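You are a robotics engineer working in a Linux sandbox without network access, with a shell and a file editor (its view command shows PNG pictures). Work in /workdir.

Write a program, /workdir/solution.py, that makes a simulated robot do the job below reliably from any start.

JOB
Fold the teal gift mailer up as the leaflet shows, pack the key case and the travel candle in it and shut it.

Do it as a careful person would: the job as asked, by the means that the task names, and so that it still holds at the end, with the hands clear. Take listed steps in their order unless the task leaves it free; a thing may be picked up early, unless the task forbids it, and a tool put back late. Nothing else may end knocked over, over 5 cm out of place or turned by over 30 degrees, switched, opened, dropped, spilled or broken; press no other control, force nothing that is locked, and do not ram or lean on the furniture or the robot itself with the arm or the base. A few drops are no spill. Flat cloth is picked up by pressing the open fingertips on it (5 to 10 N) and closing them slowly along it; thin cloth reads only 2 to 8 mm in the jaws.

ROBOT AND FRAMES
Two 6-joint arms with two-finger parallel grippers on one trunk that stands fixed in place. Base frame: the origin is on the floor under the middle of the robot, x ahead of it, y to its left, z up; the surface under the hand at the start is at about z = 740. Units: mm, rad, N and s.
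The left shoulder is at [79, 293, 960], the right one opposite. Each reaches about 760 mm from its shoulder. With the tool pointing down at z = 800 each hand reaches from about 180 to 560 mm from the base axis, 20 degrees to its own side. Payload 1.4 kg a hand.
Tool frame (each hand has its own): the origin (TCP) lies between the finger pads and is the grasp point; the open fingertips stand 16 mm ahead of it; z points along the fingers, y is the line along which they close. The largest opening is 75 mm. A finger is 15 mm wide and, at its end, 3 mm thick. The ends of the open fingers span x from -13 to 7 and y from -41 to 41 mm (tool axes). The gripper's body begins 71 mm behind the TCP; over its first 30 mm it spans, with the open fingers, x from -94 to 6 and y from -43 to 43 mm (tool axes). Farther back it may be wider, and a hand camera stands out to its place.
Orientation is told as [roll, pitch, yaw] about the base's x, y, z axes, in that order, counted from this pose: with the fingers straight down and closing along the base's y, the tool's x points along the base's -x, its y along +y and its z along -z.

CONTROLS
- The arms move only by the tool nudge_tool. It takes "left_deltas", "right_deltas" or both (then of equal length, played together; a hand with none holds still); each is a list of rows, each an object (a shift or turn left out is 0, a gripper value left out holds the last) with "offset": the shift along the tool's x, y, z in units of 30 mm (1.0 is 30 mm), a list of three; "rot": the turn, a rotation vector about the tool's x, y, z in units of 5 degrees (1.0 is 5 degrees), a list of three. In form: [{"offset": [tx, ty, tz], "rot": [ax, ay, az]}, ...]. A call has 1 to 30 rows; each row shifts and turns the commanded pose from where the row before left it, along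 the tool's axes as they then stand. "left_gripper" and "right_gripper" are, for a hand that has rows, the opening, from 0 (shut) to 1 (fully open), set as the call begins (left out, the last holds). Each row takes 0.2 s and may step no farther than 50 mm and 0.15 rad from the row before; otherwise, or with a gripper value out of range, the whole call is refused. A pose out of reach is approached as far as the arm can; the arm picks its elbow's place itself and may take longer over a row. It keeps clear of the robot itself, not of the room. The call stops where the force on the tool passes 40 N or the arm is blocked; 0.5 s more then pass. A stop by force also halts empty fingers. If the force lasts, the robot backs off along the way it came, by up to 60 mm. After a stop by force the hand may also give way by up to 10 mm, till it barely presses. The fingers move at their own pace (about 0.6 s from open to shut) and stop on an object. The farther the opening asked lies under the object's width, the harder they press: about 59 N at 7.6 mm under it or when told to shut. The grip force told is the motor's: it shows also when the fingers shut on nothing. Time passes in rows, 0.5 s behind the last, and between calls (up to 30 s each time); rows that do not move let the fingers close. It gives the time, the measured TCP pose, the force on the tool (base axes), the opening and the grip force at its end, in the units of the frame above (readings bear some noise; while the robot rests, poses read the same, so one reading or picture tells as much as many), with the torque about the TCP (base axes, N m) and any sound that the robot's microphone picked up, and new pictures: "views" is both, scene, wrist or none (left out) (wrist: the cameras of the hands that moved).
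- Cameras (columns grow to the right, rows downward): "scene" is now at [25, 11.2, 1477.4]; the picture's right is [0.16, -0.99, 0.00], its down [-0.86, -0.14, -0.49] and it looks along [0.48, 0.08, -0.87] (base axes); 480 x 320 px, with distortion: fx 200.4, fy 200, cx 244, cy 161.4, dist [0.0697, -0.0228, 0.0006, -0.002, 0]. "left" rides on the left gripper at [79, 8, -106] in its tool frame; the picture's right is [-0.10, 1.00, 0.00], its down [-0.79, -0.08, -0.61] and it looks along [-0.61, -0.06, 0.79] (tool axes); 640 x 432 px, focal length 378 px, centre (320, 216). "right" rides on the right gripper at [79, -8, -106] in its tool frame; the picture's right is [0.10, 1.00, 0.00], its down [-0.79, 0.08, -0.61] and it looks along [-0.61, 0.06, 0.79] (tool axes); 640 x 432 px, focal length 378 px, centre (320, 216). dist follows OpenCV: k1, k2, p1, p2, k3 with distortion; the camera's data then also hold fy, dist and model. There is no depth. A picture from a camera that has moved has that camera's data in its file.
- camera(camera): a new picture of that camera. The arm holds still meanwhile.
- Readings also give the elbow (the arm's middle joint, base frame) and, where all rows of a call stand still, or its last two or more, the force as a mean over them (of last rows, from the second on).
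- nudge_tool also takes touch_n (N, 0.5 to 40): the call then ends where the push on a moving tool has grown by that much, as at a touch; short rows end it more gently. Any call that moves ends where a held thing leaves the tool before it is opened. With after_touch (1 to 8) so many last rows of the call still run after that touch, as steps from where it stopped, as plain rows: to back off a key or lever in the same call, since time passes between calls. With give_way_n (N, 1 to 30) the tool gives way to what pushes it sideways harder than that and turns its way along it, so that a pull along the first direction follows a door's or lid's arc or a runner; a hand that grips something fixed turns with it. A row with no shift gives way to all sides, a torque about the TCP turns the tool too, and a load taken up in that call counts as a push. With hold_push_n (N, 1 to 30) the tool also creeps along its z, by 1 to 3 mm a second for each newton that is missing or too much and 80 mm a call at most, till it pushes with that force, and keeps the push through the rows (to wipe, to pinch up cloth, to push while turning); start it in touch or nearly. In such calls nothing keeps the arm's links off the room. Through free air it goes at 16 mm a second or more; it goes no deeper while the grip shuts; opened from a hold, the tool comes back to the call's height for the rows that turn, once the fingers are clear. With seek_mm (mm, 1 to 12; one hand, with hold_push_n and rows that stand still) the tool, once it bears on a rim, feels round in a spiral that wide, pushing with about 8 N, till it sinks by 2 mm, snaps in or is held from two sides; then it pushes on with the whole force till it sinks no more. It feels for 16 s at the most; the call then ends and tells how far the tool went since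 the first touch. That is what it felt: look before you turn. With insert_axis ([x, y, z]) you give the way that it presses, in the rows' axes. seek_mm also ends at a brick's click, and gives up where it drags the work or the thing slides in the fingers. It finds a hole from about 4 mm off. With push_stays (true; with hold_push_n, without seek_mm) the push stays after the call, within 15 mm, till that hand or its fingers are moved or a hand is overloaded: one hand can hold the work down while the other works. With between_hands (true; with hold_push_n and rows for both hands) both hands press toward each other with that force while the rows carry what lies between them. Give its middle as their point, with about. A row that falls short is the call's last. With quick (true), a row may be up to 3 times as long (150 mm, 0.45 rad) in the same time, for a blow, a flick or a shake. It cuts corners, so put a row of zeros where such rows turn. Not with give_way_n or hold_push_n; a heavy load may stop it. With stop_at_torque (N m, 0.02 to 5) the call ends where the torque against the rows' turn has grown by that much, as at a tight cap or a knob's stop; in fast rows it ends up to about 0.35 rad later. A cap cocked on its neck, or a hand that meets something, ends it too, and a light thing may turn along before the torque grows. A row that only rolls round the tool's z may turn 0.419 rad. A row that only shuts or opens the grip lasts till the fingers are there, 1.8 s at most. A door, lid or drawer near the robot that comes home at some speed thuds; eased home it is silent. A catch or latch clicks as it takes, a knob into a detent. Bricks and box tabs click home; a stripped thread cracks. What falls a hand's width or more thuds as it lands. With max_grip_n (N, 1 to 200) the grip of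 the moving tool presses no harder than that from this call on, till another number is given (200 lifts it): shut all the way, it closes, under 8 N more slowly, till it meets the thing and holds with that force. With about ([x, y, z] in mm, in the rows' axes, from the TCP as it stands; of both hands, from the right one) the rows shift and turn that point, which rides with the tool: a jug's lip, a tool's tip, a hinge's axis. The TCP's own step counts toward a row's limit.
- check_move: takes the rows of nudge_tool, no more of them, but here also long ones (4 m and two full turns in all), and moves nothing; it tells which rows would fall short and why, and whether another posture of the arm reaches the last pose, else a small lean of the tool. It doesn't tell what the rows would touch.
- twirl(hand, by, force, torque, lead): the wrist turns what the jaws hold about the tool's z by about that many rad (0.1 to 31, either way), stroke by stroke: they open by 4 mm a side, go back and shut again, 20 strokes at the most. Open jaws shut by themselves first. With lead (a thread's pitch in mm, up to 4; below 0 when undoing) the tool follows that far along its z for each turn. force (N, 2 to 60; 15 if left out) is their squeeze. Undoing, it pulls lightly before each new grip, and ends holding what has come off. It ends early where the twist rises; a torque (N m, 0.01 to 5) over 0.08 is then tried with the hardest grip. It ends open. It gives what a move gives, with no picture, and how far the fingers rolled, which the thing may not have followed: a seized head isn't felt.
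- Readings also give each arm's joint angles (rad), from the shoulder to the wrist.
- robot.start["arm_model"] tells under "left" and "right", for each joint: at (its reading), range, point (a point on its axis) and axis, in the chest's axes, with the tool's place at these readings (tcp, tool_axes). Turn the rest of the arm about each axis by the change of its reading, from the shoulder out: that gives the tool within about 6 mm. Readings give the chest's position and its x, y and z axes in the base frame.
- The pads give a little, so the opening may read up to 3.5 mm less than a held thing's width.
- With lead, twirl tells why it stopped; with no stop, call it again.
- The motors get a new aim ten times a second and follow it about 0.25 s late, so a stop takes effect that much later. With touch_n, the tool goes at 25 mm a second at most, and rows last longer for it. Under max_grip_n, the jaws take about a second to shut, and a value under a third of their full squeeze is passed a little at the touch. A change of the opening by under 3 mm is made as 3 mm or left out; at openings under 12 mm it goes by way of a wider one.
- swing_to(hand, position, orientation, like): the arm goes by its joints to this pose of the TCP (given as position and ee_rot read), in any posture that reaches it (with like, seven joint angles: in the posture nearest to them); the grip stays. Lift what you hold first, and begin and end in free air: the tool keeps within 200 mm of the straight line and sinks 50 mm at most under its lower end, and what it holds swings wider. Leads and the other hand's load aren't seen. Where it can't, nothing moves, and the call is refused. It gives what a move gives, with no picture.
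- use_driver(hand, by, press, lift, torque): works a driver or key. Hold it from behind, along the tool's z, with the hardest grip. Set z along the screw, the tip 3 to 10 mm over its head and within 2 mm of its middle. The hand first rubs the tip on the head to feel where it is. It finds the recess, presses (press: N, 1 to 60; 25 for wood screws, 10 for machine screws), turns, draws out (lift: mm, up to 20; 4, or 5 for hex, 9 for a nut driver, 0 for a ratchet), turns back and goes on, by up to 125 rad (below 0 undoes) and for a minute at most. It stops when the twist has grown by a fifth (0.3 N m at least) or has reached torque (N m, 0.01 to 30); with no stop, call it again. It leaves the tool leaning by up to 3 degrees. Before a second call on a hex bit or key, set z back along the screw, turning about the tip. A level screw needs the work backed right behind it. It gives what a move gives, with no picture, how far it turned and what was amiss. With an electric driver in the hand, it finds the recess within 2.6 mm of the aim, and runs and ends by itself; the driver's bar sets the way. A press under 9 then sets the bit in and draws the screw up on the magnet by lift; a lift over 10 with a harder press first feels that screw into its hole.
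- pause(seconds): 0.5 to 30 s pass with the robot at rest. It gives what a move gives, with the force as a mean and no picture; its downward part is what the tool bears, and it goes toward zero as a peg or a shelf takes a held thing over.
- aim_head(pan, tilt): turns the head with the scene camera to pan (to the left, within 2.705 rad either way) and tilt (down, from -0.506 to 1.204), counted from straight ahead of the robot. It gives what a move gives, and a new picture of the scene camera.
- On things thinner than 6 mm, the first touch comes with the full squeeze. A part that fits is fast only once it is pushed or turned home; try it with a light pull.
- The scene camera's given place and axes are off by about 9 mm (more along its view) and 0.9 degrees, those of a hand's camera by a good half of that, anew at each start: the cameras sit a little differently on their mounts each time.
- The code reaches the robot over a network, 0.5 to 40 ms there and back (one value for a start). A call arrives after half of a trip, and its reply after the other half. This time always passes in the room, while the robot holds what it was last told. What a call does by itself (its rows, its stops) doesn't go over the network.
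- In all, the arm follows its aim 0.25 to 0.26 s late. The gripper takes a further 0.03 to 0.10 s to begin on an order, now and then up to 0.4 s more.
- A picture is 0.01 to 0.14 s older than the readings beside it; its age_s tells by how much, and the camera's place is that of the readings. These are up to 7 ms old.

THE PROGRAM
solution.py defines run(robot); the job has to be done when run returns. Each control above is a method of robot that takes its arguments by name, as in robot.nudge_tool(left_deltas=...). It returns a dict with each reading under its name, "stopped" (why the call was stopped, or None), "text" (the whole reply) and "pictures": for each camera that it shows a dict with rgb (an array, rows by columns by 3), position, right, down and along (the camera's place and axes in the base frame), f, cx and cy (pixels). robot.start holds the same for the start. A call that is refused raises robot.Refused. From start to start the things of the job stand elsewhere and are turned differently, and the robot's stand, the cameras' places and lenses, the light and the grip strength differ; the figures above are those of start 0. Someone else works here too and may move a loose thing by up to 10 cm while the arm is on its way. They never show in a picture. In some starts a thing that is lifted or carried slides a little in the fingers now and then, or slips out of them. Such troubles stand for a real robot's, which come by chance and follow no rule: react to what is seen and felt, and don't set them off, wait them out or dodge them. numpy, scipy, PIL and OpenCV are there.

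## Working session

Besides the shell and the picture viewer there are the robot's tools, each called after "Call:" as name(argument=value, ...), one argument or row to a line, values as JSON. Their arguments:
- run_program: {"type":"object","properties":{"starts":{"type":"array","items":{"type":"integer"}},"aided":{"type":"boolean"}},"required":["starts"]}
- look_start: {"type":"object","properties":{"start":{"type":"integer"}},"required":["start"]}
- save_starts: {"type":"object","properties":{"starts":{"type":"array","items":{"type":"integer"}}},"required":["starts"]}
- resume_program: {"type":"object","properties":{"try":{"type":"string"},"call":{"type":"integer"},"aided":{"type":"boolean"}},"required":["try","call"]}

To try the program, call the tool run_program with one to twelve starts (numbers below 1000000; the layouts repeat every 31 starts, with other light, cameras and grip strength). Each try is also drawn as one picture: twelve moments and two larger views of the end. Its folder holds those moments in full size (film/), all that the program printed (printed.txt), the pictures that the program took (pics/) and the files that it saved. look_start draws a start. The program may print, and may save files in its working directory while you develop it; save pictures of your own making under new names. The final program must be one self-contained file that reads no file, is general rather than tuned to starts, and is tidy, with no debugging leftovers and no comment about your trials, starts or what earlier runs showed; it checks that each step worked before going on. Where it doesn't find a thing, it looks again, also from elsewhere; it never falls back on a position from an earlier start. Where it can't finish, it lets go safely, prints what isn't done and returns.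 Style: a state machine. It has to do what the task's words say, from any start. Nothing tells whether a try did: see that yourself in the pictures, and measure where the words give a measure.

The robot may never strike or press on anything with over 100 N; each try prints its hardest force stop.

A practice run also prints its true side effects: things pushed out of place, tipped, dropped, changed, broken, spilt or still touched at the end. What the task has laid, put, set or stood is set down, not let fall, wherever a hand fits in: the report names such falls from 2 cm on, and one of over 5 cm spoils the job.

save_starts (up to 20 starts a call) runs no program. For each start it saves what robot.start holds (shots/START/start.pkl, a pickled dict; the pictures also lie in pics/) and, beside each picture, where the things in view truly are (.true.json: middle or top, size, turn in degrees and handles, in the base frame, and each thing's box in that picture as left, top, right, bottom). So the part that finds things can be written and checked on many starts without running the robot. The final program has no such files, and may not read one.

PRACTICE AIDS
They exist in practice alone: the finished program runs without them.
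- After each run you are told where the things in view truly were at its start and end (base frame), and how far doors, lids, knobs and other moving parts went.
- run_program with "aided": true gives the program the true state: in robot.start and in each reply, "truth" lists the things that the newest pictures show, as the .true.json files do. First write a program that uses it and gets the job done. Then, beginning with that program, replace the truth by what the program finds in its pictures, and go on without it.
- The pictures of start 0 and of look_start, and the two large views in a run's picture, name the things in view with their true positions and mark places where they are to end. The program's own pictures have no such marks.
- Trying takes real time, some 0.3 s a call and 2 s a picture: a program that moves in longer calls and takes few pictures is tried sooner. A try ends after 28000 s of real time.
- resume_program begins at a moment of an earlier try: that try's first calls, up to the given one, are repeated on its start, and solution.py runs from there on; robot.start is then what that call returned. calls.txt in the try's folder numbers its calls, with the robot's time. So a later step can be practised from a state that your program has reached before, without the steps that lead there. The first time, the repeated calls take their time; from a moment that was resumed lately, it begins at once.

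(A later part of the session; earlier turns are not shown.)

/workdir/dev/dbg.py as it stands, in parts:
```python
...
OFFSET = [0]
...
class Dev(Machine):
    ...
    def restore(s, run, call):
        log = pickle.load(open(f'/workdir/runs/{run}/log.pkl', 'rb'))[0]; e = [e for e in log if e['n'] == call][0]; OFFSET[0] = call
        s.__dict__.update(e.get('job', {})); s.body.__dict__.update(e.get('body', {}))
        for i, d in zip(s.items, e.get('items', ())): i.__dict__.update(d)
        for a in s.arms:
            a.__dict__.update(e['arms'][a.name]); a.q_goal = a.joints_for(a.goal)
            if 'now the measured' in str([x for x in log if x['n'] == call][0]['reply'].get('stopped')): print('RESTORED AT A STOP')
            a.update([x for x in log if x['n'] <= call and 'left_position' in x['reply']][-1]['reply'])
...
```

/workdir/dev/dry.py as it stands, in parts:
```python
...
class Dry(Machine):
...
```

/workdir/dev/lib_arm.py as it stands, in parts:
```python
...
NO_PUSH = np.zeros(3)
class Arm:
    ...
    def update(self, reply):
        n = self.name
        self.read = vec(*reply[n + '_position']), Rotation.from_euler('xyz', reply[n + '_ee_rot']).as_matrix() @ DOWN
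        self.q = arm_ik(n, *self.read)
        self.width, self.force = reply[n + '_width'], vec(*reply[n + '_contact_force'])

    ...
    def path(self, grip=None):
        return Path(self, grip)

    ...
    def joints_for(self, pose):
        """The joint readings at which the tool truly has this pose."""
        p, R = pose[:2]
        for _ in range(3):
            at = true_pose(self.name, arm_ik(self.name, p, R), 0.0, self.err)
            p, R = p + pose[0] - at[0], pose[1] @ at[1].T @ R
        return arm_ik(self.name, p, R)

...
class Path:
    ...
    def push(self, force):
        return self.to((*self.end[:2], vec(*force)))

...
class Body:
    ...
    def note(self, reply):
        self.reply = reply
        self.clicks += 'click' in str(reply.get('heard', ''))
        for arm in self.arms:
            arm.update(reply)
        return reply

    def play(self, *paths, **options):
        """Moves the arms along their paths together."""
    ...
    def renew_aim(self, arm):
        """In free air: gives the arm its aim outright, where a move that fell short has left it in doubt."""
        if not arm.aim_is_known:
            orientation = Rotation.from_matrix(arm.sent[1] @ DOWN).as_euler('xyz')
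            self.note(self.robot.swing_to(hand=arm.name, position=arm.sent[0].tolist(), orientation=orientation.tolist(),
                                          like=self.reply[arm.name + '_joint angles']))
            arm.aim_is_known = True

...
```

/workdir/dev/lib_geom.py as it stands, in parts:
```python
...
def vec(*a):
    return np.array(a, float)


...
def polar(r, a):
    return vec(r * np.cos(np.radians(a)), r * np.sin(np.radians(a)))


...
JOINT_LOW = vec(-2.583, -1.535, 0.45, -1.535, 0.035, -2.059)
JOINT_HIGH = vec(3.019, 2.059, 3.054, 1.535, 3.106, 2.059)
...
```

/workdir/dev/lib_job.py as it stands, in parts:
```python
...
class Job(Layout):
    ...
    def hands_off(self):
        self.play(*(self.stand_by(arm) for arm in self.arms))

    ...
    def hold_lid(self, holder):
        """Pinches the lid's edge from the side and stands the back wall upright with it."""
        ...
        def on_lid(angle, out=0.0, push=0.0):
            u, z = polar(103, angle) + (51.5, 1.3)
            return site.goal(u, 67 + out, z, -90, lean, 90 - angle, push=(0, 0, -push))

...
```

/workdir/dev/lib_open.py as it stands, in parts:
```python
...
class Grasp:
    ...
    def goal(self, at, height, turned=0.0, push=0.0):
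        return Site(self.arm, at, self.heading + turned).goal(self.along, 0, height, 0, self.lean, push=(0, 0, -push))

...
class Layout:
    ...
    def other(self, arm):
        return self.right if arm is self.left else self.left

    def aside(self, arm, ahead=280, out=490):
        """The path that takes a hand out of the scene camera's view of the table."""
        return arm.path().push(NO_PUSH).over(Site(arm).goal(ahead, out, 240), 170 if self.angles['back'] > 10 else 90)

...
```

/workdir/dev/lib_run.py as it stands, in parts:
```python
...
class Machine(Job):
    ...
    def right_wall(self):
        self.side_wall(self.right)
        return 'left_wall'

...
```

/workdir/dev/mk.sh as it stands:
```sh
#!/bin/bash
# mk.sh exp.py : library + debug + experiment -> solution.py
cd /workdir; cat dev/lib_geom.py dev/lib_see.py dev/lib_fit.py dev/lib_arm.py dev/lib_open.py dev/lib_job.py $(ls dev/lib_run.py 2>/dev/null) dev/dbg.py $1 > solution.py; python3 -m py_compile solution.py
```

```bash
cd /workdir; cut -c1-190 runs/070_start14/trace.txt
```

```text
== survey 0
4 5s mount [  80.3    7.3 -108.3] True  | [ 461.   107.8 -146.8] 
5 5s mount [ 74.6  -5.4 -96.2] True  | [ 461.   107.8 -146.8] 
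7 7s blank [ 459.9  122.6 -146.3] 0.91 0.90  | [ 461.   107.9 -147. ] 
22 30s blank [ 459.9  122.6 -146.3] 0.91 0.90  | [ 461.   107.9 -147. ] 
22 30s calibrated [3, 3] [ 457.8  112.5 -146.1] 0.72  | [ 461.   107.9 -147. ] 
== clear_table 22
23 30s item travel candle [ 396.  -214.5    0. ] 0.84  | [ 461.   107.9 -147. ]  [ 394. -219.  749.   -4.]
24 30s item key case [479.1 332.1  22.5] 0.86  | [ 461.   107.9 -147. ]  [483. 328. 748.  23.]
27 34s close look travel candle right 0.00 30 [ 396.3 -216.     0. ] 0.76  | [ 460.9  107.8 -146.8]  [ 394. -219.  749.   -4.]
30 38s gripped [ 395.8 -216.4  743.7] 48.00  | [ 460.9  107.8 -146.8] 
35 44s set aside [ 388. -384.] -0.00  | [ 460.9  107.8 -146.8] 
== clear_table 36
37 46s item travel candle [ 388.5 -381.9    0. ] 0.86  | [ 461.   107.9 -147. ]  [ 385. -386.  749.   -4.]
38 46s item key case [478.5 331.5  24. ] 0.86  | [ 461.   107.9 -147. ]  [483. 328. 748.  23.]
== line_up 38
39 46s blank [ 457.8  112.5 -146.1] 0.93 0.91  | [ 461.   107.9 -147. ] 
== line_up 42
43 57s blank [ 462.9  -34.6 -157.7] 0.92 0.90  | [ 463.9  -40.1 -158.1] 
== line_up 46
47 68s blank [ 481.4  -34.4 -178.9] 0.92 0.95  | [ 482.8  -39.8 -179.3] 
== calibrate 47
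70 98s blank [ 481.4  -34.3 -178.9] 0.92 0.95  | [ 483.  -40. -179.] 
70 98s calibrated [5, 5] [ 479.3  -34.7 -179. ] 0.89  | [ 483.  -40. -179.] 
== front_wall 70
76 115s under [-41.   98.5  16.7] ba=4 li=4 | [ 482.8  -40.8 -179.6] 8
77 119s held fr=14 | [ 484.4  -40.4 -179.7] 
78 122s half fr=35 | [ 484.4  -40.4 -179.7] 
80 129s over [-42.9  20.5  32.4] fr=136 feL=-3 feR=-3 | [ 484.4  -40.4 -179.7] 
82 152s free fr=82 | [ 484.6  -40.4 -179.7] 
84 155s fit [ 481.1  -35.  -179.2] 0.96 81 fr=82 | [ 484.5  -40.4 -179.6] 
== back_wall 84
91 172s under [-29.6 256.7  13.5] fr=82 ba=2 li=3 | [ 484.4  -40.2 -179.5] 
92 177s up fr=82 ba=25 tu=2 | [ 484.4  -40.2 -179.5] 
94 185s held fr=82 ba=25 | [ 484.3  -39.6 -179.7] 
95 189s over [ -31.7 -104.3  108.8] fr=82 ba=136 li=14 tu=2 | [ 484.3  -39.6 -179.7] 
97 213s free fr=82 ba=80 | [ 484.3  -39.6 -179.7] 
99 218s fit [ 481.3  -34.6 -179.2] 0.90 80 fr=82 ba=80 | [ 484.   -39.4 -179.8] 
== turn_round 99
102 230s pinched 2.50 fr=90 ba=78 | [ 484.   -38.4 -179.8] 
104 236s turned fr=82 ba=78 | [425.4  -3.  -91. ] 
106 240s fit [422.7   1.6 -90.3] 1.00 77  | [425.3  -3.  -91. ] 
== left_ears 106
108 242s fit [422.5   2.  -90.3] 0.87 fr=82 ba=78 | [425.4  -3.  -91. ] 
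110 249s back ear over [31.9 55.7 20.4] fr=82 ba=71 beL=145 | [425.2  -3.  -90.8] 
112 257s free fr=82 ba=71 beL=85 | [425.4  -3.  -91. ] 
113 262s front ear over [-24.7  56.2  16. ] fr=82 ba=71 feL=146 beL=85 | [425.4  -3.  -91. ] 
115 270s free fr=81 ba=71 feL=85 beL=85 | [425.4  -2.8 -90.9] 
117 273s fit [422.8   1.6 -90.3] 0.99 70 81 86 feL=85 beL=85 | [425.   -3.  -90.7] 
== right_ears 117
119 275s fit [422.6   1.3 -90.2] 0.83 fr=81 ba=71 feL=85 beL=85 | [425.2  -3.  -90.8] 
121 283s back ear over [30.  55.3 19.8] fr=81 ba=71 feL=85 beL=85 beR=143 | [425.2  -2.8 -90.7] 
123 290s free fr=81 ba=71 feL=85 beL=85 beR=84 | [425.2  -2.8 -90.7] 
124 296s front ear over [-29.  56.  14.] fr=80 ba=71 feL=85 beL=85 feR=151 beR=84 | [425.2  -2.8 -90.7] 
126 304s free fr=79 ba=71 feL=85 beL=85 feR=89 beR=84 | [425.2  -2.8 -90.7] 
128 307s fit [422.6   1.9 -90.3] 0.99 70 80 86 feL=85 beL=85 feR=89 beR=84 | [425.   -3.  -90.7] 
== right_wall 128
130 309s fit [422.4   1.3 -90.3] 0.85 fr=79 ba=71 feL=85 beL=85 feR=89 beR=84 | [425.3  -2.8 -90.6] 
137 324s under [-27.1 201.8  12.7] fr=79 ba=71 feL=85 beL=85 oR=5 tR=4 iR=4 feR=89 beR=84 | [425.2  -2.6 -90.7] 
138 327s upright fr=79 ba=71 feL=85 beL=85 oR=76 tR=7 iR=6 feR=89 beR=84 | [425.2  -2.6 -90.7] 
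139 329s let go fr=79 ba=71 feL=85 beL=85 oR=34 feR=89 beR=84 | [425.2  -2.6 -90.7] 
141 332s fit [422.6   1.9 -90.1] 0.96 71 34 feL=85 beL=85 oR=34 feR=89 beR=84 | [425.   -2.7 -90.7] 
FAIL the left hand does not reach [511.  82. 845.]
```

```bash
cd /workdir; cat > /tmp/h1.py <<'E'
exec(open('/workdir/dev/dry.py').read())
j=Dry((422,0,-90))
for arm in j.arms:
  for x in (410,422,435):
    j.place=vec(x,0,-90)
    site=j.site(arm)
    for lean in (55,62,70):
      for yaw in (-90,-80,-70):
        row=[]
        for now in (68,72,78,91):
          for out in (0,100):
            u,z=polar(103,now)+(51.5,1.3)
            q=arm.joints_for(site.goal(u,67+out,z,yaw,lean,90-now))
            m=np.minimum(q-JOINT_LOW,JOINT_HIGH-q)
            row.append('%d:%.2f'%(m.argmin()+1,m.min()))
        print(arm.name,x,lean,yaw,*row)
  break
E
python3 /tmp/h1.py
```

```text
left 410 55 -90 4:0.27 4:-0.09 4:0.45 4:0.10 5:0.57 4:0.33 5:0.63 6:0.53
left 410 55 -80 5:0.54 4:0.36 5:0.57 4:0.51 5:0.61 5:0.56 5:0.72 5:0.61
left 410 55 -70 5:0.60 5:0.53 5:0.64 5:0.56 5:0.70 5:0.60 5:0.85 5:0.69
left 410 62 -90 5:0.42 4:-0.06 5:0.43 4:0.10 5:0.45 4:0.32 5:0.51 5:0.45
left 410 62 -80 5:0.44 5:0.42 5:0.47 5:0.43 5:0.51 5:0.44 5:0.61 5:0.48
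left 410 62 -70 5:0.53 5:0.43 5:0.56 5:0.45 5:0.62 5:0.49 5:0.75 5:0.57
left 410 70 -90 5:0.29 4:-0.09 5:0.30 4:0.06 5:0.32 4:0.26 5:0.37 5:0.32
left 410 70 -80 5:0.34 5:0.29 5:0.37 5:0.30 5:0.40 5:0.31 5:0.49 5:0.34
left 410 70 -70 5:0.46 5:0.32 5:0.49 5:0.34 5:0.54 5:0.37 5:0.65 5:0.43
left 422 55 -90 3:0.16 4:-0.28 4:0.38 4:0.03 5:0.57 4:0.28 5:0.63 6:0.53
left 422 55 -80 5:0.54 4:0.31 5:0.57 4:0.46 5:0.61 5:0.56 5:0.72 5:0.61
left 422 55 -70 5:0.60 5:0.53 5:0.64 5:0.56 5:0.70 5:0.60 5:0.84 5:0.69
left 422 62 -90 4:0.36 4:-0.18 5:0.43 4:0.04 5:0.45 4:0.27 5:0.50 5:0.45
left 422 62 -80 5:0.44 5:0.42 5:0.47 5:0.43 5:0.51 5:0.44 5:0.60 5:0.48
left 422 62 -70 5:0.52 5:0.43 5:0.56 5:0.45 5:0.62 5:0.49 5:0.75 5:0.57
left 422 70 -90 5:0.29 4:-0.18 5:0.30 4:0.00 5:0.32 4:0.21 5:0.36 5:0.32
left 422 70 -80 5:0.34 5:0.29 5:0.36 5:0.30 5:0.40 5:0.31 5:0.48 5:0.34
left 422 70 -70 5:0.46 5:0.32 5:0.49 5:0.34 5:0.54 5:0.37 5:0.65 5:0.44
left 435 55 -90 3:-0.20 4:-0.30 4:0.29 4:-0.08 5:0.57 4:0.22 5:0.62 6:0.53
left 435 55 -80 5:0.54 4:0.24 5:0.57 4:0.41 5:0.61 5:0.56 5:0.71 5:0.61
left 435 55 -70 5:0.59 5:0.53 5:0.63 5:0.56 5:0.69 5:0.60 5:0.83 5:0.69
left 435 62 -90 3:0.18 4:-0.32 5:0.43 4:-0.06 5:0.45 4:0.21 5:0.50 5:0.45
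left 435 62 -80 5:0.44 4:0.36 5:0.47 5:0.43 5:0.51 5:0.44 5:0.60 5:0.48
left 435 62 -70 5:0.52 5:0.43 5:0.56 5:0.45 5:0.61 5:0.49 5:0.74 5:0.57
left 435 70 -90 5:0.29 4:-0.36 5:0.30 4:-0.09 5:0.32 4:0.16 5:0.36 5:0.32
left 435 70 -80 5:0.34 5:0.29 5:0.36 5:0.30 5:0.40 5:0.31 5:0.48 5:0.34
left 435 70 -70 5:0.46 5:0.32 5:0.49 5:0.34 5:0.53 5:0.37 5:0.64 5:0.44
```

```bash
cd /workdir; python3 - <<'E'
p='dev/lib_job.py';s=open(p).read()
s=s.replace("return site.goal(u, 67 + out, z, -90, lean, 90 - angle, push=(0, 0, -push))","return site.goal(u, 67 + out, z, -90 + 0.12 * out, lean, 90 - angle, push=(0, 0, -push))")
open(p,'w').write(s)
E
cat > /tmp/h2.py <<'E'
exec(open('/workdir/dev/dry.py').read())
for x,b in((422,71),(435,68),(410,68)):
  j=Dry((x,0,-90));j.angles.update({'front':80,'back':b,('outer',1):34});
  for s in(1,-1):j.angles.update({('front ear',s):86,('back ear',s):86})
  j.hands_off();j.hold_lid(j.left)
E
python3 /tmp/h2.py
cat > dev/x.py <<'E'
CK = {1: 184, 14: 141, 20: 142, 30: 145}
def experiment(j):
    state = 'survey'; fails = 0
    if RESUME: j.restore(*RESUME[:2]); state = RESUME[2]
    if state == 'mid':
        arm = j.right; holder, outer = j.other(arm), ('outer', -arm.side)
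        j.raise_side = j.hold_floor = lambda *a: None
        j.right_wall(); del j.raise_side, j.hold_floor; state = 'left_wall'
    while state != 'done':
        note('==', state, j.spy.n + OFFSET[0])
        try: state = getattr(j, state)()
        except Failure as e:
            note('FAIL', e); print('FAIL', state, j.spy.n + OFFSET[0], str(e)[:100]); fails += 1
            if fails > 2 or state not in ('survey', 'clear_table', 'line_up', 'calibrate', 'pack'): break
            for a in j.arms: a.load = None
            j.play(*(a.path(75).push(NO_PUSH) for a in j.arms)); j.play(*(j.aside(a) for a in j.arms))
            for a in j.arms: j.body.renew_aim(a)
    print(state)
RESUME = ('070_start14', 141, 'mid')
E
dev/mk.sh dev/x.py; grep -n "came down\|come down\|FAIL" -B3 -A6 runs/070_start20/trace.txt | cut -c1-170 | head -30
```

```text
   n=3 L | R
   n=17 L wL:rail -5@16
-- round lid 5
   n=5 L li:tip -1@0 tu:fing 7@0 wL:rail -5@0
-- pinched 6
   n=9 L li:tip -0@0 tu:fing 8@1 wL:fing -8@0
-- lid held 9
   n=3 L | R
   n=17 L wL:rail -5@16
-- round lid 5
   n=5 L li:tip -1@0 tu:fing 7@0 wL:rail -5@0
-- pinched 6
   n=10 L li:tip -0@0 tu:fing 8@0 wL:fing -8@0
-- lid held 9
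   n=3 L | R
   n=17 L wL:rail -5@16
-- round lid 5
   n=5 L li:tip -1@0 tu:fing 7@0 wL:rail -5@0
-- pinched 6
   n=10 L li:tip -0@0 tu:fing 8@0 wL:fing -8@0
-- lid held 9
8-23 29s item travel candle [ 531.3 -366.9    0. ] 0.82  | [ 420.  -179.6  -25.1]  [ 521. -372.  749.   -1.]
9-24 29s item key case [432.6 360.9 -33. ] 0.84  | [ 420.  -179.6  -25.1]  [422. 357. 748. -34.]
10-27 33s close look travel candle right 0.00 30 [ 536.1 -366.     0. ] 0.78  | [ 419.8 -179.6  -25. ]  [ 521. -372.  749.   -1.]
11:FAIL the fingers have come down on the travel candle
12-== clear_table 32
13-33 40s item travel candle [ 504.  -413.4    0. ] 0.83  | [ 420.  -179.6  -25.1]  [ 494. -418.  749.    1.]
14-34 40s item key case [432.  360.9 -33. ] 0.86  | [ 420.  -179.6  -25.1]  [422. 357. 748. -34.]
15-== line_up 34
16-35 40s blank [ 429.2 -175.3  -24.9] 0.91 0.91  | [ 420.  -179.6  -25.1] 
17-== line_up 38
--
63-139 341s upright fr=81 ba=71 feL=90 beL=85 oR=77 tR=8 iR=7 feR=89 beR=84 | [414.8  -2.4 -90.7] 
64-140 343s let go fr=81 ba=71 feL=90 beL=85 oR=35 feR=89 beR=83 | [414.8  -2.4 -90.7] 
65-142 346s fit [423.6   0.9 -90.3] 0.97 70 35 feL=90 beL=85 oR=35 feR=89 beR=83 | [415.   -2.7 -90.7] 
66:FAIL the left hand does not reach [514.  80. 844.]
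```

Call:
resume_program(
  try="runs/070_start14",
  call=141,
  aided=true,
)

```text
start 14: the program ran to its end; ended at 508 s after 126 calls; force stops 0; side effects: none; picture: runs/071_start14/film.png
truly, at the start (base frame, mm): teal gift mailer middle [461.0, 108.0, 741.0], turned -147.0 degrees; key case middle [483.0, 328.0, 748.0], turned 23.0 degrees; teal gift mailer inside top [463.0, 105.0, 743.0], turned -147.0 degrees; travel candle middle [394.0, -219.0, 749.0], turned -4.0 degrees; teal gift mailer right inner wall middle [308.0, 7.0, 741.0], turned to -0.0 degrees (shut 90.0, open 0.0); teal gift mailer right wall top middle [335.0, 25.0, 741.0], turned to -0.0 degrees (shut 90.0, open 0.0); teal gift mailer right back ear middle [415.0, -18.0, 741.0], turned to 0.0 degrees (shut 90.0, open 0.0); teal gift mailer right outer wall middle [362.0, 43.0, 741.0], turned to -0.0 degrees (shut 90.0, open 0.0); teal gift mailer right lid wing middle [467.0, -80.0, 741.0], turned to 0.0 degrees (shut 90.0, open 0.0); teal gift mailer right front ear middle [328.0, 115.0, 741.0], turned to -0.0 degrees (shut 90.0, open 0.0); teal gift mailer back wall middle [506.0, 40.0, 741.0], turned to -0.0 degrees (shut 90.0, open 0.0); teal gift mailer lid middle [549.0, -26.0, 741.0], turned to -0.0 degrees (shut 90.0, open 0.0); teal gift mailer tuck flap middle [591.0, -89.0, 741.0], turned to -0.0 degrees (shut 90.0, open 0.0); teal gift mailer front wall middle [417.0, 175.0, 741.0], turned to 0.0 degrees (shut 90.0, open 0.0); teal gift mailer left back ear middle [595.0, 101.0, 741.0], turned to 0.0 degrees (shut 90.0, open 0.0); teal gift mailer left lid wing middle [632.0, 28.0, 741.0], turned to 0.0 degrees (shut 90.0, open 0.0)
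truly, at the end (base frame, mm): teal gift mailer middle [435.0, -41.0, 741.0], turned -94.0 degrees; key case middle [441.0, 21.0, 765.0], turned 6.0 degrees; teal gift mailer inside top [439.0, -41.0, 743.0], turned -94.0 degrees; travel candle middle [417.0, -79.0, 752.0], turned -9.0 degrees; teal gift mailer right lid wing middle [478.0, -143.0, 851.0], turned to 1.5 degrees (shut 90.0, open 0.0); teal gift mailer right wall top middle [429.0, -126.0, 801.0], turned to 79.5 degrees (shut 90.0, open 0.0)
truly, parts that move: teal gift mailer right inner wall turns from 90 (shut) to 0 (open) degrees: -0 at the start, -0 to 109.4 on the way, 99.7 at the end; teal gift mailer right wall top turns from 90 (shut) to 0 (open) degrees: -0 at the start, -0 to 94.2 on the way, 79.5 at the end; teal gift mailer right back ear turns from 90 (shut) to 0 (open) degrees: 0 at the start, -4.5 to 143.7 on the way, 89.5 at the end; teal gift mailer right outer wall turns from 90 (shut) to 0 (open) degrees: -0 at the start, -0 to 90.4 on the way, 89.6 at the end; teal gift mailer right lid wing turns from 90 (shut) to 0 (open) degrees: 0 at the start, -0.7 to 1.9 on the way, 1.5 at the end; teal gift mailer right front ear turns from 90 (shut) to 0 (open) degrees: -0 at the start, -7.2 to 152.1 on the way, 89.5 at the end; teal gift mailer back wall turns from 90 (shut) to 0 (open) degrees: -0 at the start, -0 to 137.8 on the way, 89.7 at the end; teal gift mailer lid turns from 90 (shut) to 0 (open) degrees: -0 at the start, -0 to 13.9 on the way, 1.1 at the end
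FAIL pack 251 the left hand does not reach [420. 620. 995.]
FAIL pack 259 the left hand does not reach [420. 620. 995.]
FAIL pack 267 the left hand does not reach [420. 620. 995.]
pack
```

```bash
cd /workdir; cut -c1-200 runs/071_start14/trace.txt | sed 's/fe[LR]=[0-9]* //g; s/be[LR]=[0-9]* //g'
```

```text
143 332s fit [422.6   1.9 -90.1] 0.95 71 34 oR=34 | [425.   -2.7 -90.7] 
144 337s round lid ba=71 oR=34 | [425.1  -2.6 -90.7] 
145 340s pinched 2.50 ba=70 li=2 oR=34 | [426.1  -2.9 -90.6] 2
146 343s lid held [ 50.8  68.7 100.5] fr=79 ba=89 | [426.4  -3.3 -90.4] 
147 346s nudged [-63.2  49.7  47.1] fr=86 ba=89 oR=34 | [426.6  -3.8 -90.2] 
148 348s free fr=83 ba=89 oR=34 | [426.6  -3.8 -90.2] 
150 353s upright ba=89 oR=90 tR=4 iR=4 | [425.9  -3.  -90.8] 
151 355s rolled [-18.6  45.2  88.7] fr=83 ba=89 oR=90 tR=48 iR=14 | [425.7  -2.7 -90.6] 
152 356s rolled [-18.1  42.2  56.4] fr=83 ba=89 oR=86 tR=88 iR=17 | [425.7  -2.7 -90.6] 
153 357s down [-18.1  42.7  44.1] fr=83 ba=89 oR=89 tR=85 iR=33 | [425.7  -2.7 -90.6] 
154 359s closing [-15.7  44.   36.9] 48.20 fr=83 ba=89 oR=88 tR=91 iR=36 | [425.8  -3.5 -90.1] 
155 361s closing [-11.   48.8  26. ] 42.20 fr=84 ba=89 oR=90 tR=92 iR=48 | [425.7  -3.2 -89.9] 
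156 362s closing [-9.2 58.7 23.7] 30.50 fr=85 ba=89 li=2 oR=90 tR=94 iR=58 | [426.3  -3.  -90.1] 
158 365s closing [-8.1 73.2 26.9] 16.00 fr=83 ba=90 oR=89 tR=77 iR=94 | [426.6  -2.7 -90.4] 1
159 367s roll 7 [-6.3 74.5 26.6] 17.50 fr=82 ba=89 oR=89 tR=74 iR=99 | [427.7  -2.2 -89.9] 
160 369s roll 11 [-6.6 75.2 25. ] 17.80 fr=82 ba=89 oR=90 tR=70 iR=104 | [427.6  -2.5 -89.7] 
161 370s roll 14 [-6.9 77.  24.1] 17.50 fr=82 ba=89 oR=90 tR=69 iR=108 | [427.6  -2.5 -89.7] 
162 371s roll 17 [-7.1 77.7 22.3] 18.00 fr=82 ba=89 oR=90 tR=69 iR=109 | [427.6  -2.5 -89.7] 
   SOUND 163 heard: click
163 372s roll 20 [-7.  79.2 21.1] 18.80 fr=83 ba=89 oR=90 tR=80 iR=101 | [427.6  -2.5 -89.7] 
164 374s out ba=89 oR=90 tR=80 iR=100 | [426.8  -2.  -89.9] 
165 376s open fr=88 ba=89 oR=90 tR=80 iR=100 | [426.7  -2.  -89.9] 
166 377s away fr=88 ba=89 oR=90 tR=80 iR=100 | [426.7  -2.  -89.9] 
168 380s fit [423.9   2.5 -89.6] 0.97 89 88 oR=90 tR=80 iR=100 | [427.  -2. -90.] 
== left_wall 168
170 383s fit [423.8   3.3 -89.7] 0.82 fr=88 ba=89 oR=90 tR=80 iR=100 | [426.7  -2.  -89.9] 
177 397s under [-23.2 202.   16.1] fr=88 ba=89 oL=6 tL=5 iL=4 oR=90 tR=80 iR=100 | [426.8  -2.  -90. ] 
178 401s upright fr=88 ba=89 oL=76 tL=7 iL=6 oR=90 tR=80 iR=100 | [426.8  -2.2 -90. ] 
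179 402s let go fr=88 ba=89 oR=90 tR=80 iR=100 | [426.7  -2.2 -89.9] 
181 405s fit [423.8   2.7 -89.8] 0.95 89 34 oL=34 oR=90 tR=80 iR=100 | [427.  -2. -90.] 
182 410s round lid fr=88 ba=89 oR=90 tR=80 iR=100 | [426.7  -2.  -89.9] 
183 413s pinched 2.50 fr=88 ba=89 oR=90 tR=80 iR=100 | [427.3  -2.  -90.1] 1
184 414s lid held [ 51.5  67.6 102.6] fr=88 ba=90 oR=90 tR=80 iR=100 | [428.6  -2.5 -90.4] 
186 419s upright oL=88 tL=5 iL=4 oR=90 tR=80 iR=100 | [429.   -2.3 -90.5] 
187 421s rolled [-15.6  46.7  90.4] oL=90 tL=45 iL=14 oR=90 tR=80 iR=100 | [429.   -2.7 -90.5] 
188 422s rolled [-15.3  44.7  56.4] fr=88 oL=83 tL=93 iL=13 tR=80 iR=100 | [428.9  -2.6 -90.5] 
189 424s down [-15.5  46.7  45.6] fr=88 oL=84 tL=81 iL=40 tR=80 iR=100 | [428.9  -2.6 -90.5] 
190 425s closing [-13.1  44.2  34.9] 48.20 fr=88 oL=88 tL=92 iL=36 oR=90 tR=80 iR=100 | [429.1  -1.9 -90.8] 
191 426s closing [-11.5  50.1  25.4] 41.80 fr=88 oL=90 tL=99 iL=42 oR=90 tR=80 iR=100 | [429.1  -2.4 -90.7] 
192 428s closing [-10.9  57.3  23.4] 31.80 fr=88 oL=90 tL=99 iL=51 oR=90 tR=80 iR=100 | [429.1  -2.7 -90.7] 
193 429s closing [-10.2  72.   23.7] 17.50 fr=88 oL=89 tL=80 iL=89 oR=90 tR=80 iR=100 | [429.1  -2.9 -90.8] 
194 430s roll 7 [-8.8 72.5 24.2] 18.80 fr=88 oL=90 tL=76 iL=92 oR=90 tR=80 iR=100 | [430.1  -2.3 -91.3] 
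195 432s roll 11 [-9.1 73.7 23.5] 19.00 fr=88 oL=90 tL=73 iL=97 oR=90 tR=80 iR=100 | [430.1  -2.  -91.2] 
197 434s roll 14 [-11.4  77.1  17.7] 16.20 fr=88 oL=90 tL=70 iL=110 oR=90 tR=80 iR=100 | [430.1  -3.7 -90.7] 
198 436s roll 17 [-11.2  77.5  16.8] 16.20 fr=88 oL=90 tL=73 iL=107 oR=90 tR=80 iR=100 | [430.1  -3.7 -90.7] 
199 437s roll 20 [-11.3  73.6  17.4] 16.20 fr=88 li=2 oL=90 tL=73 iL=107 oR=90 tR=80 iR=100 wR=2 | [431.6  -7.7 -89.7] 
200 439s roll 12 [-15.7  75.4  13.6] 15.50 fr=88 li=2 oL=90 tL=73 iL=107 oR=90 tR=80 iR=100 | [430.1  -5.  -90. ] 
   SOUND 201 heard: click
201 441s roll 19 [-15.3  76.6  12.4] 18.00 fr=87 li=2 oL=90 tL=80 iL=101 oR=90 tR=80 iR=100 | [430.1  -5.  -90. ] 
202 443s out li=2 oL=90 tL=79 iL=100 oR=90 tR=80 iR=100 wR=2 | [428.3  -5.  -89.7] 
203 444s open oL=90 tL=79 iL=100 oR=90 tR=80 iR=100 | [428.3  -5.  -89.7] 
204 446s away fr=89 ba=90 oL=90 tL=79 iL=100 tR=80 | [428.3  -5.  -89.9] 
206 449s fit [424.1  -0.4 -89.4] 0.95 89 88 oL=90 tL=79 iL=100 oR=90 tR=80 iR=100 | [428.3  -5.  -89.7] 
== pack 206
208 449s item travel candle [ 385.5 -381.     0. ] 0.60 oL=90 tL=79 iL=100 oR=90 tR=80 iR=100 | [428.3  -5.  -89.7]  [ 385. -386.  749.   -4.]
211 452s close look travel candle right 0.00 30 [ 387.  -380.4    0. ] 0.74 fr=89 ba=90 oR=90 tR=80 iR=100 | [428.4  -5.  -89.8]  [ 385. -386.  749.   -4.]
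217 459s gripped [ 389.4 -379.3  746. ] 48.00 fr=89 ba=90 oR=90 tR=80 iR=100 | [428.4  -5.  -89.8] 
222 465s over box [-3.4 28.3 81.3] fr=89 ba=90 oL=90 tL=79 iL=100 oR=90 tR=80 iR=100 | [428.4  -5.  -89.8] 
223 467s down [-5.3 29.4  9. ] 48.00 fr=89 ba=90 oL=90 tL=79 iL=100 oR=90 tR=80 iR=100 | [428.4  -5.  -89.8] 
225 470s packed fr=89 ba=90 oL=90 tL=79 iL=100 oR=90 tR=80 iR=100 | [427.6  -6.  -89. ] 
227 474s fit [424.   -1.3 -89.1] 0.95  | [428.  -6. -89.] 
== pack 227
230 474s item key case [479.1 333.   22.5] 0.86  | [428.  -6. -89.]  [483. 328. 748.  23.]
233 477s close look key case left 22.50 30 [483.9 331.8  25.5] 0.72 fr=89 ba=90 oL=90 tL=79 iL=100 tR=80 iR=100 | [427.7  -6.  -88.9]  [483. 328. 748.  23.]
236 482s gripped [476.7 329.3 745.9] 43.50 fr=89 ba=90 oL=90 tL=79 iL=100 tR=80 iR=100 | [427.7  -6.  -88.9] 
240 486s over box [-2.  27.  82.3] fr=89 ba=90 oL=90 tL=79 iL=100 tR=80 iR=100 | [425.4 -45.2 -96.1] 
241 489s down [27.  11.2 62.2] 43.50 fr=89 ba=90 oL=90 tL=94 iL=85 tR=80 iR=100 | [ 443.3  -58.7 -102.9] 
243 492s packed fr=89 ba=90 oL=90 tL=94 iL=85 tR=80 iR=100 | [435.1 -41.  -94.4] 
245 495s fit [432.2 -34.  -94.3] 0.65 tR=80 | [435. -41. -94.] 
245 495s fit [431.7 -35.9 -94.1] 0.95 tR=80 | [435. -41. -94.] 
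== pack 245
247 495s item travel candle [  99.3 -640.2    0. ] 0.26 tR=80 | [435. -41. -94.]  [417. -79. 752.  -9.]
251 498s item travel candle [ 293.1 -320.1    0. ] 0.32 tR=80 | [435. -41. -94.]  [417. -79. 752.  -9.]
FAIL the left hand does not reach [420. 620. 995.]
== pack 253
255 500s item travel candle [ 100.8 -640.2    0. ] 0.25 tR=80 | [435. -41. -94.]  [417. -79. 752.  -9.]
259 503s item travel candle [ 100.8 -640.2    0. ] 0.25 tR=80 | [435. -41. -94.]  [417. -79. 752.  -9.]
FAIL the left hand does not reach [420. 620. 995.]
== pack 261
263 505s item travel candle [  96.3 -640.2    0. ] 0.28 tR=80 | [435. -41. -94.]  [417. -79. 752.  -9.]
267 508s item travel candle [  99.3 -640.2    0. ] 0.25 tR=80 | [435. -41. -94.]  [417. -79. 752.  -9.]
FAIL the left hand does not reach [420. 620. 995.]
```

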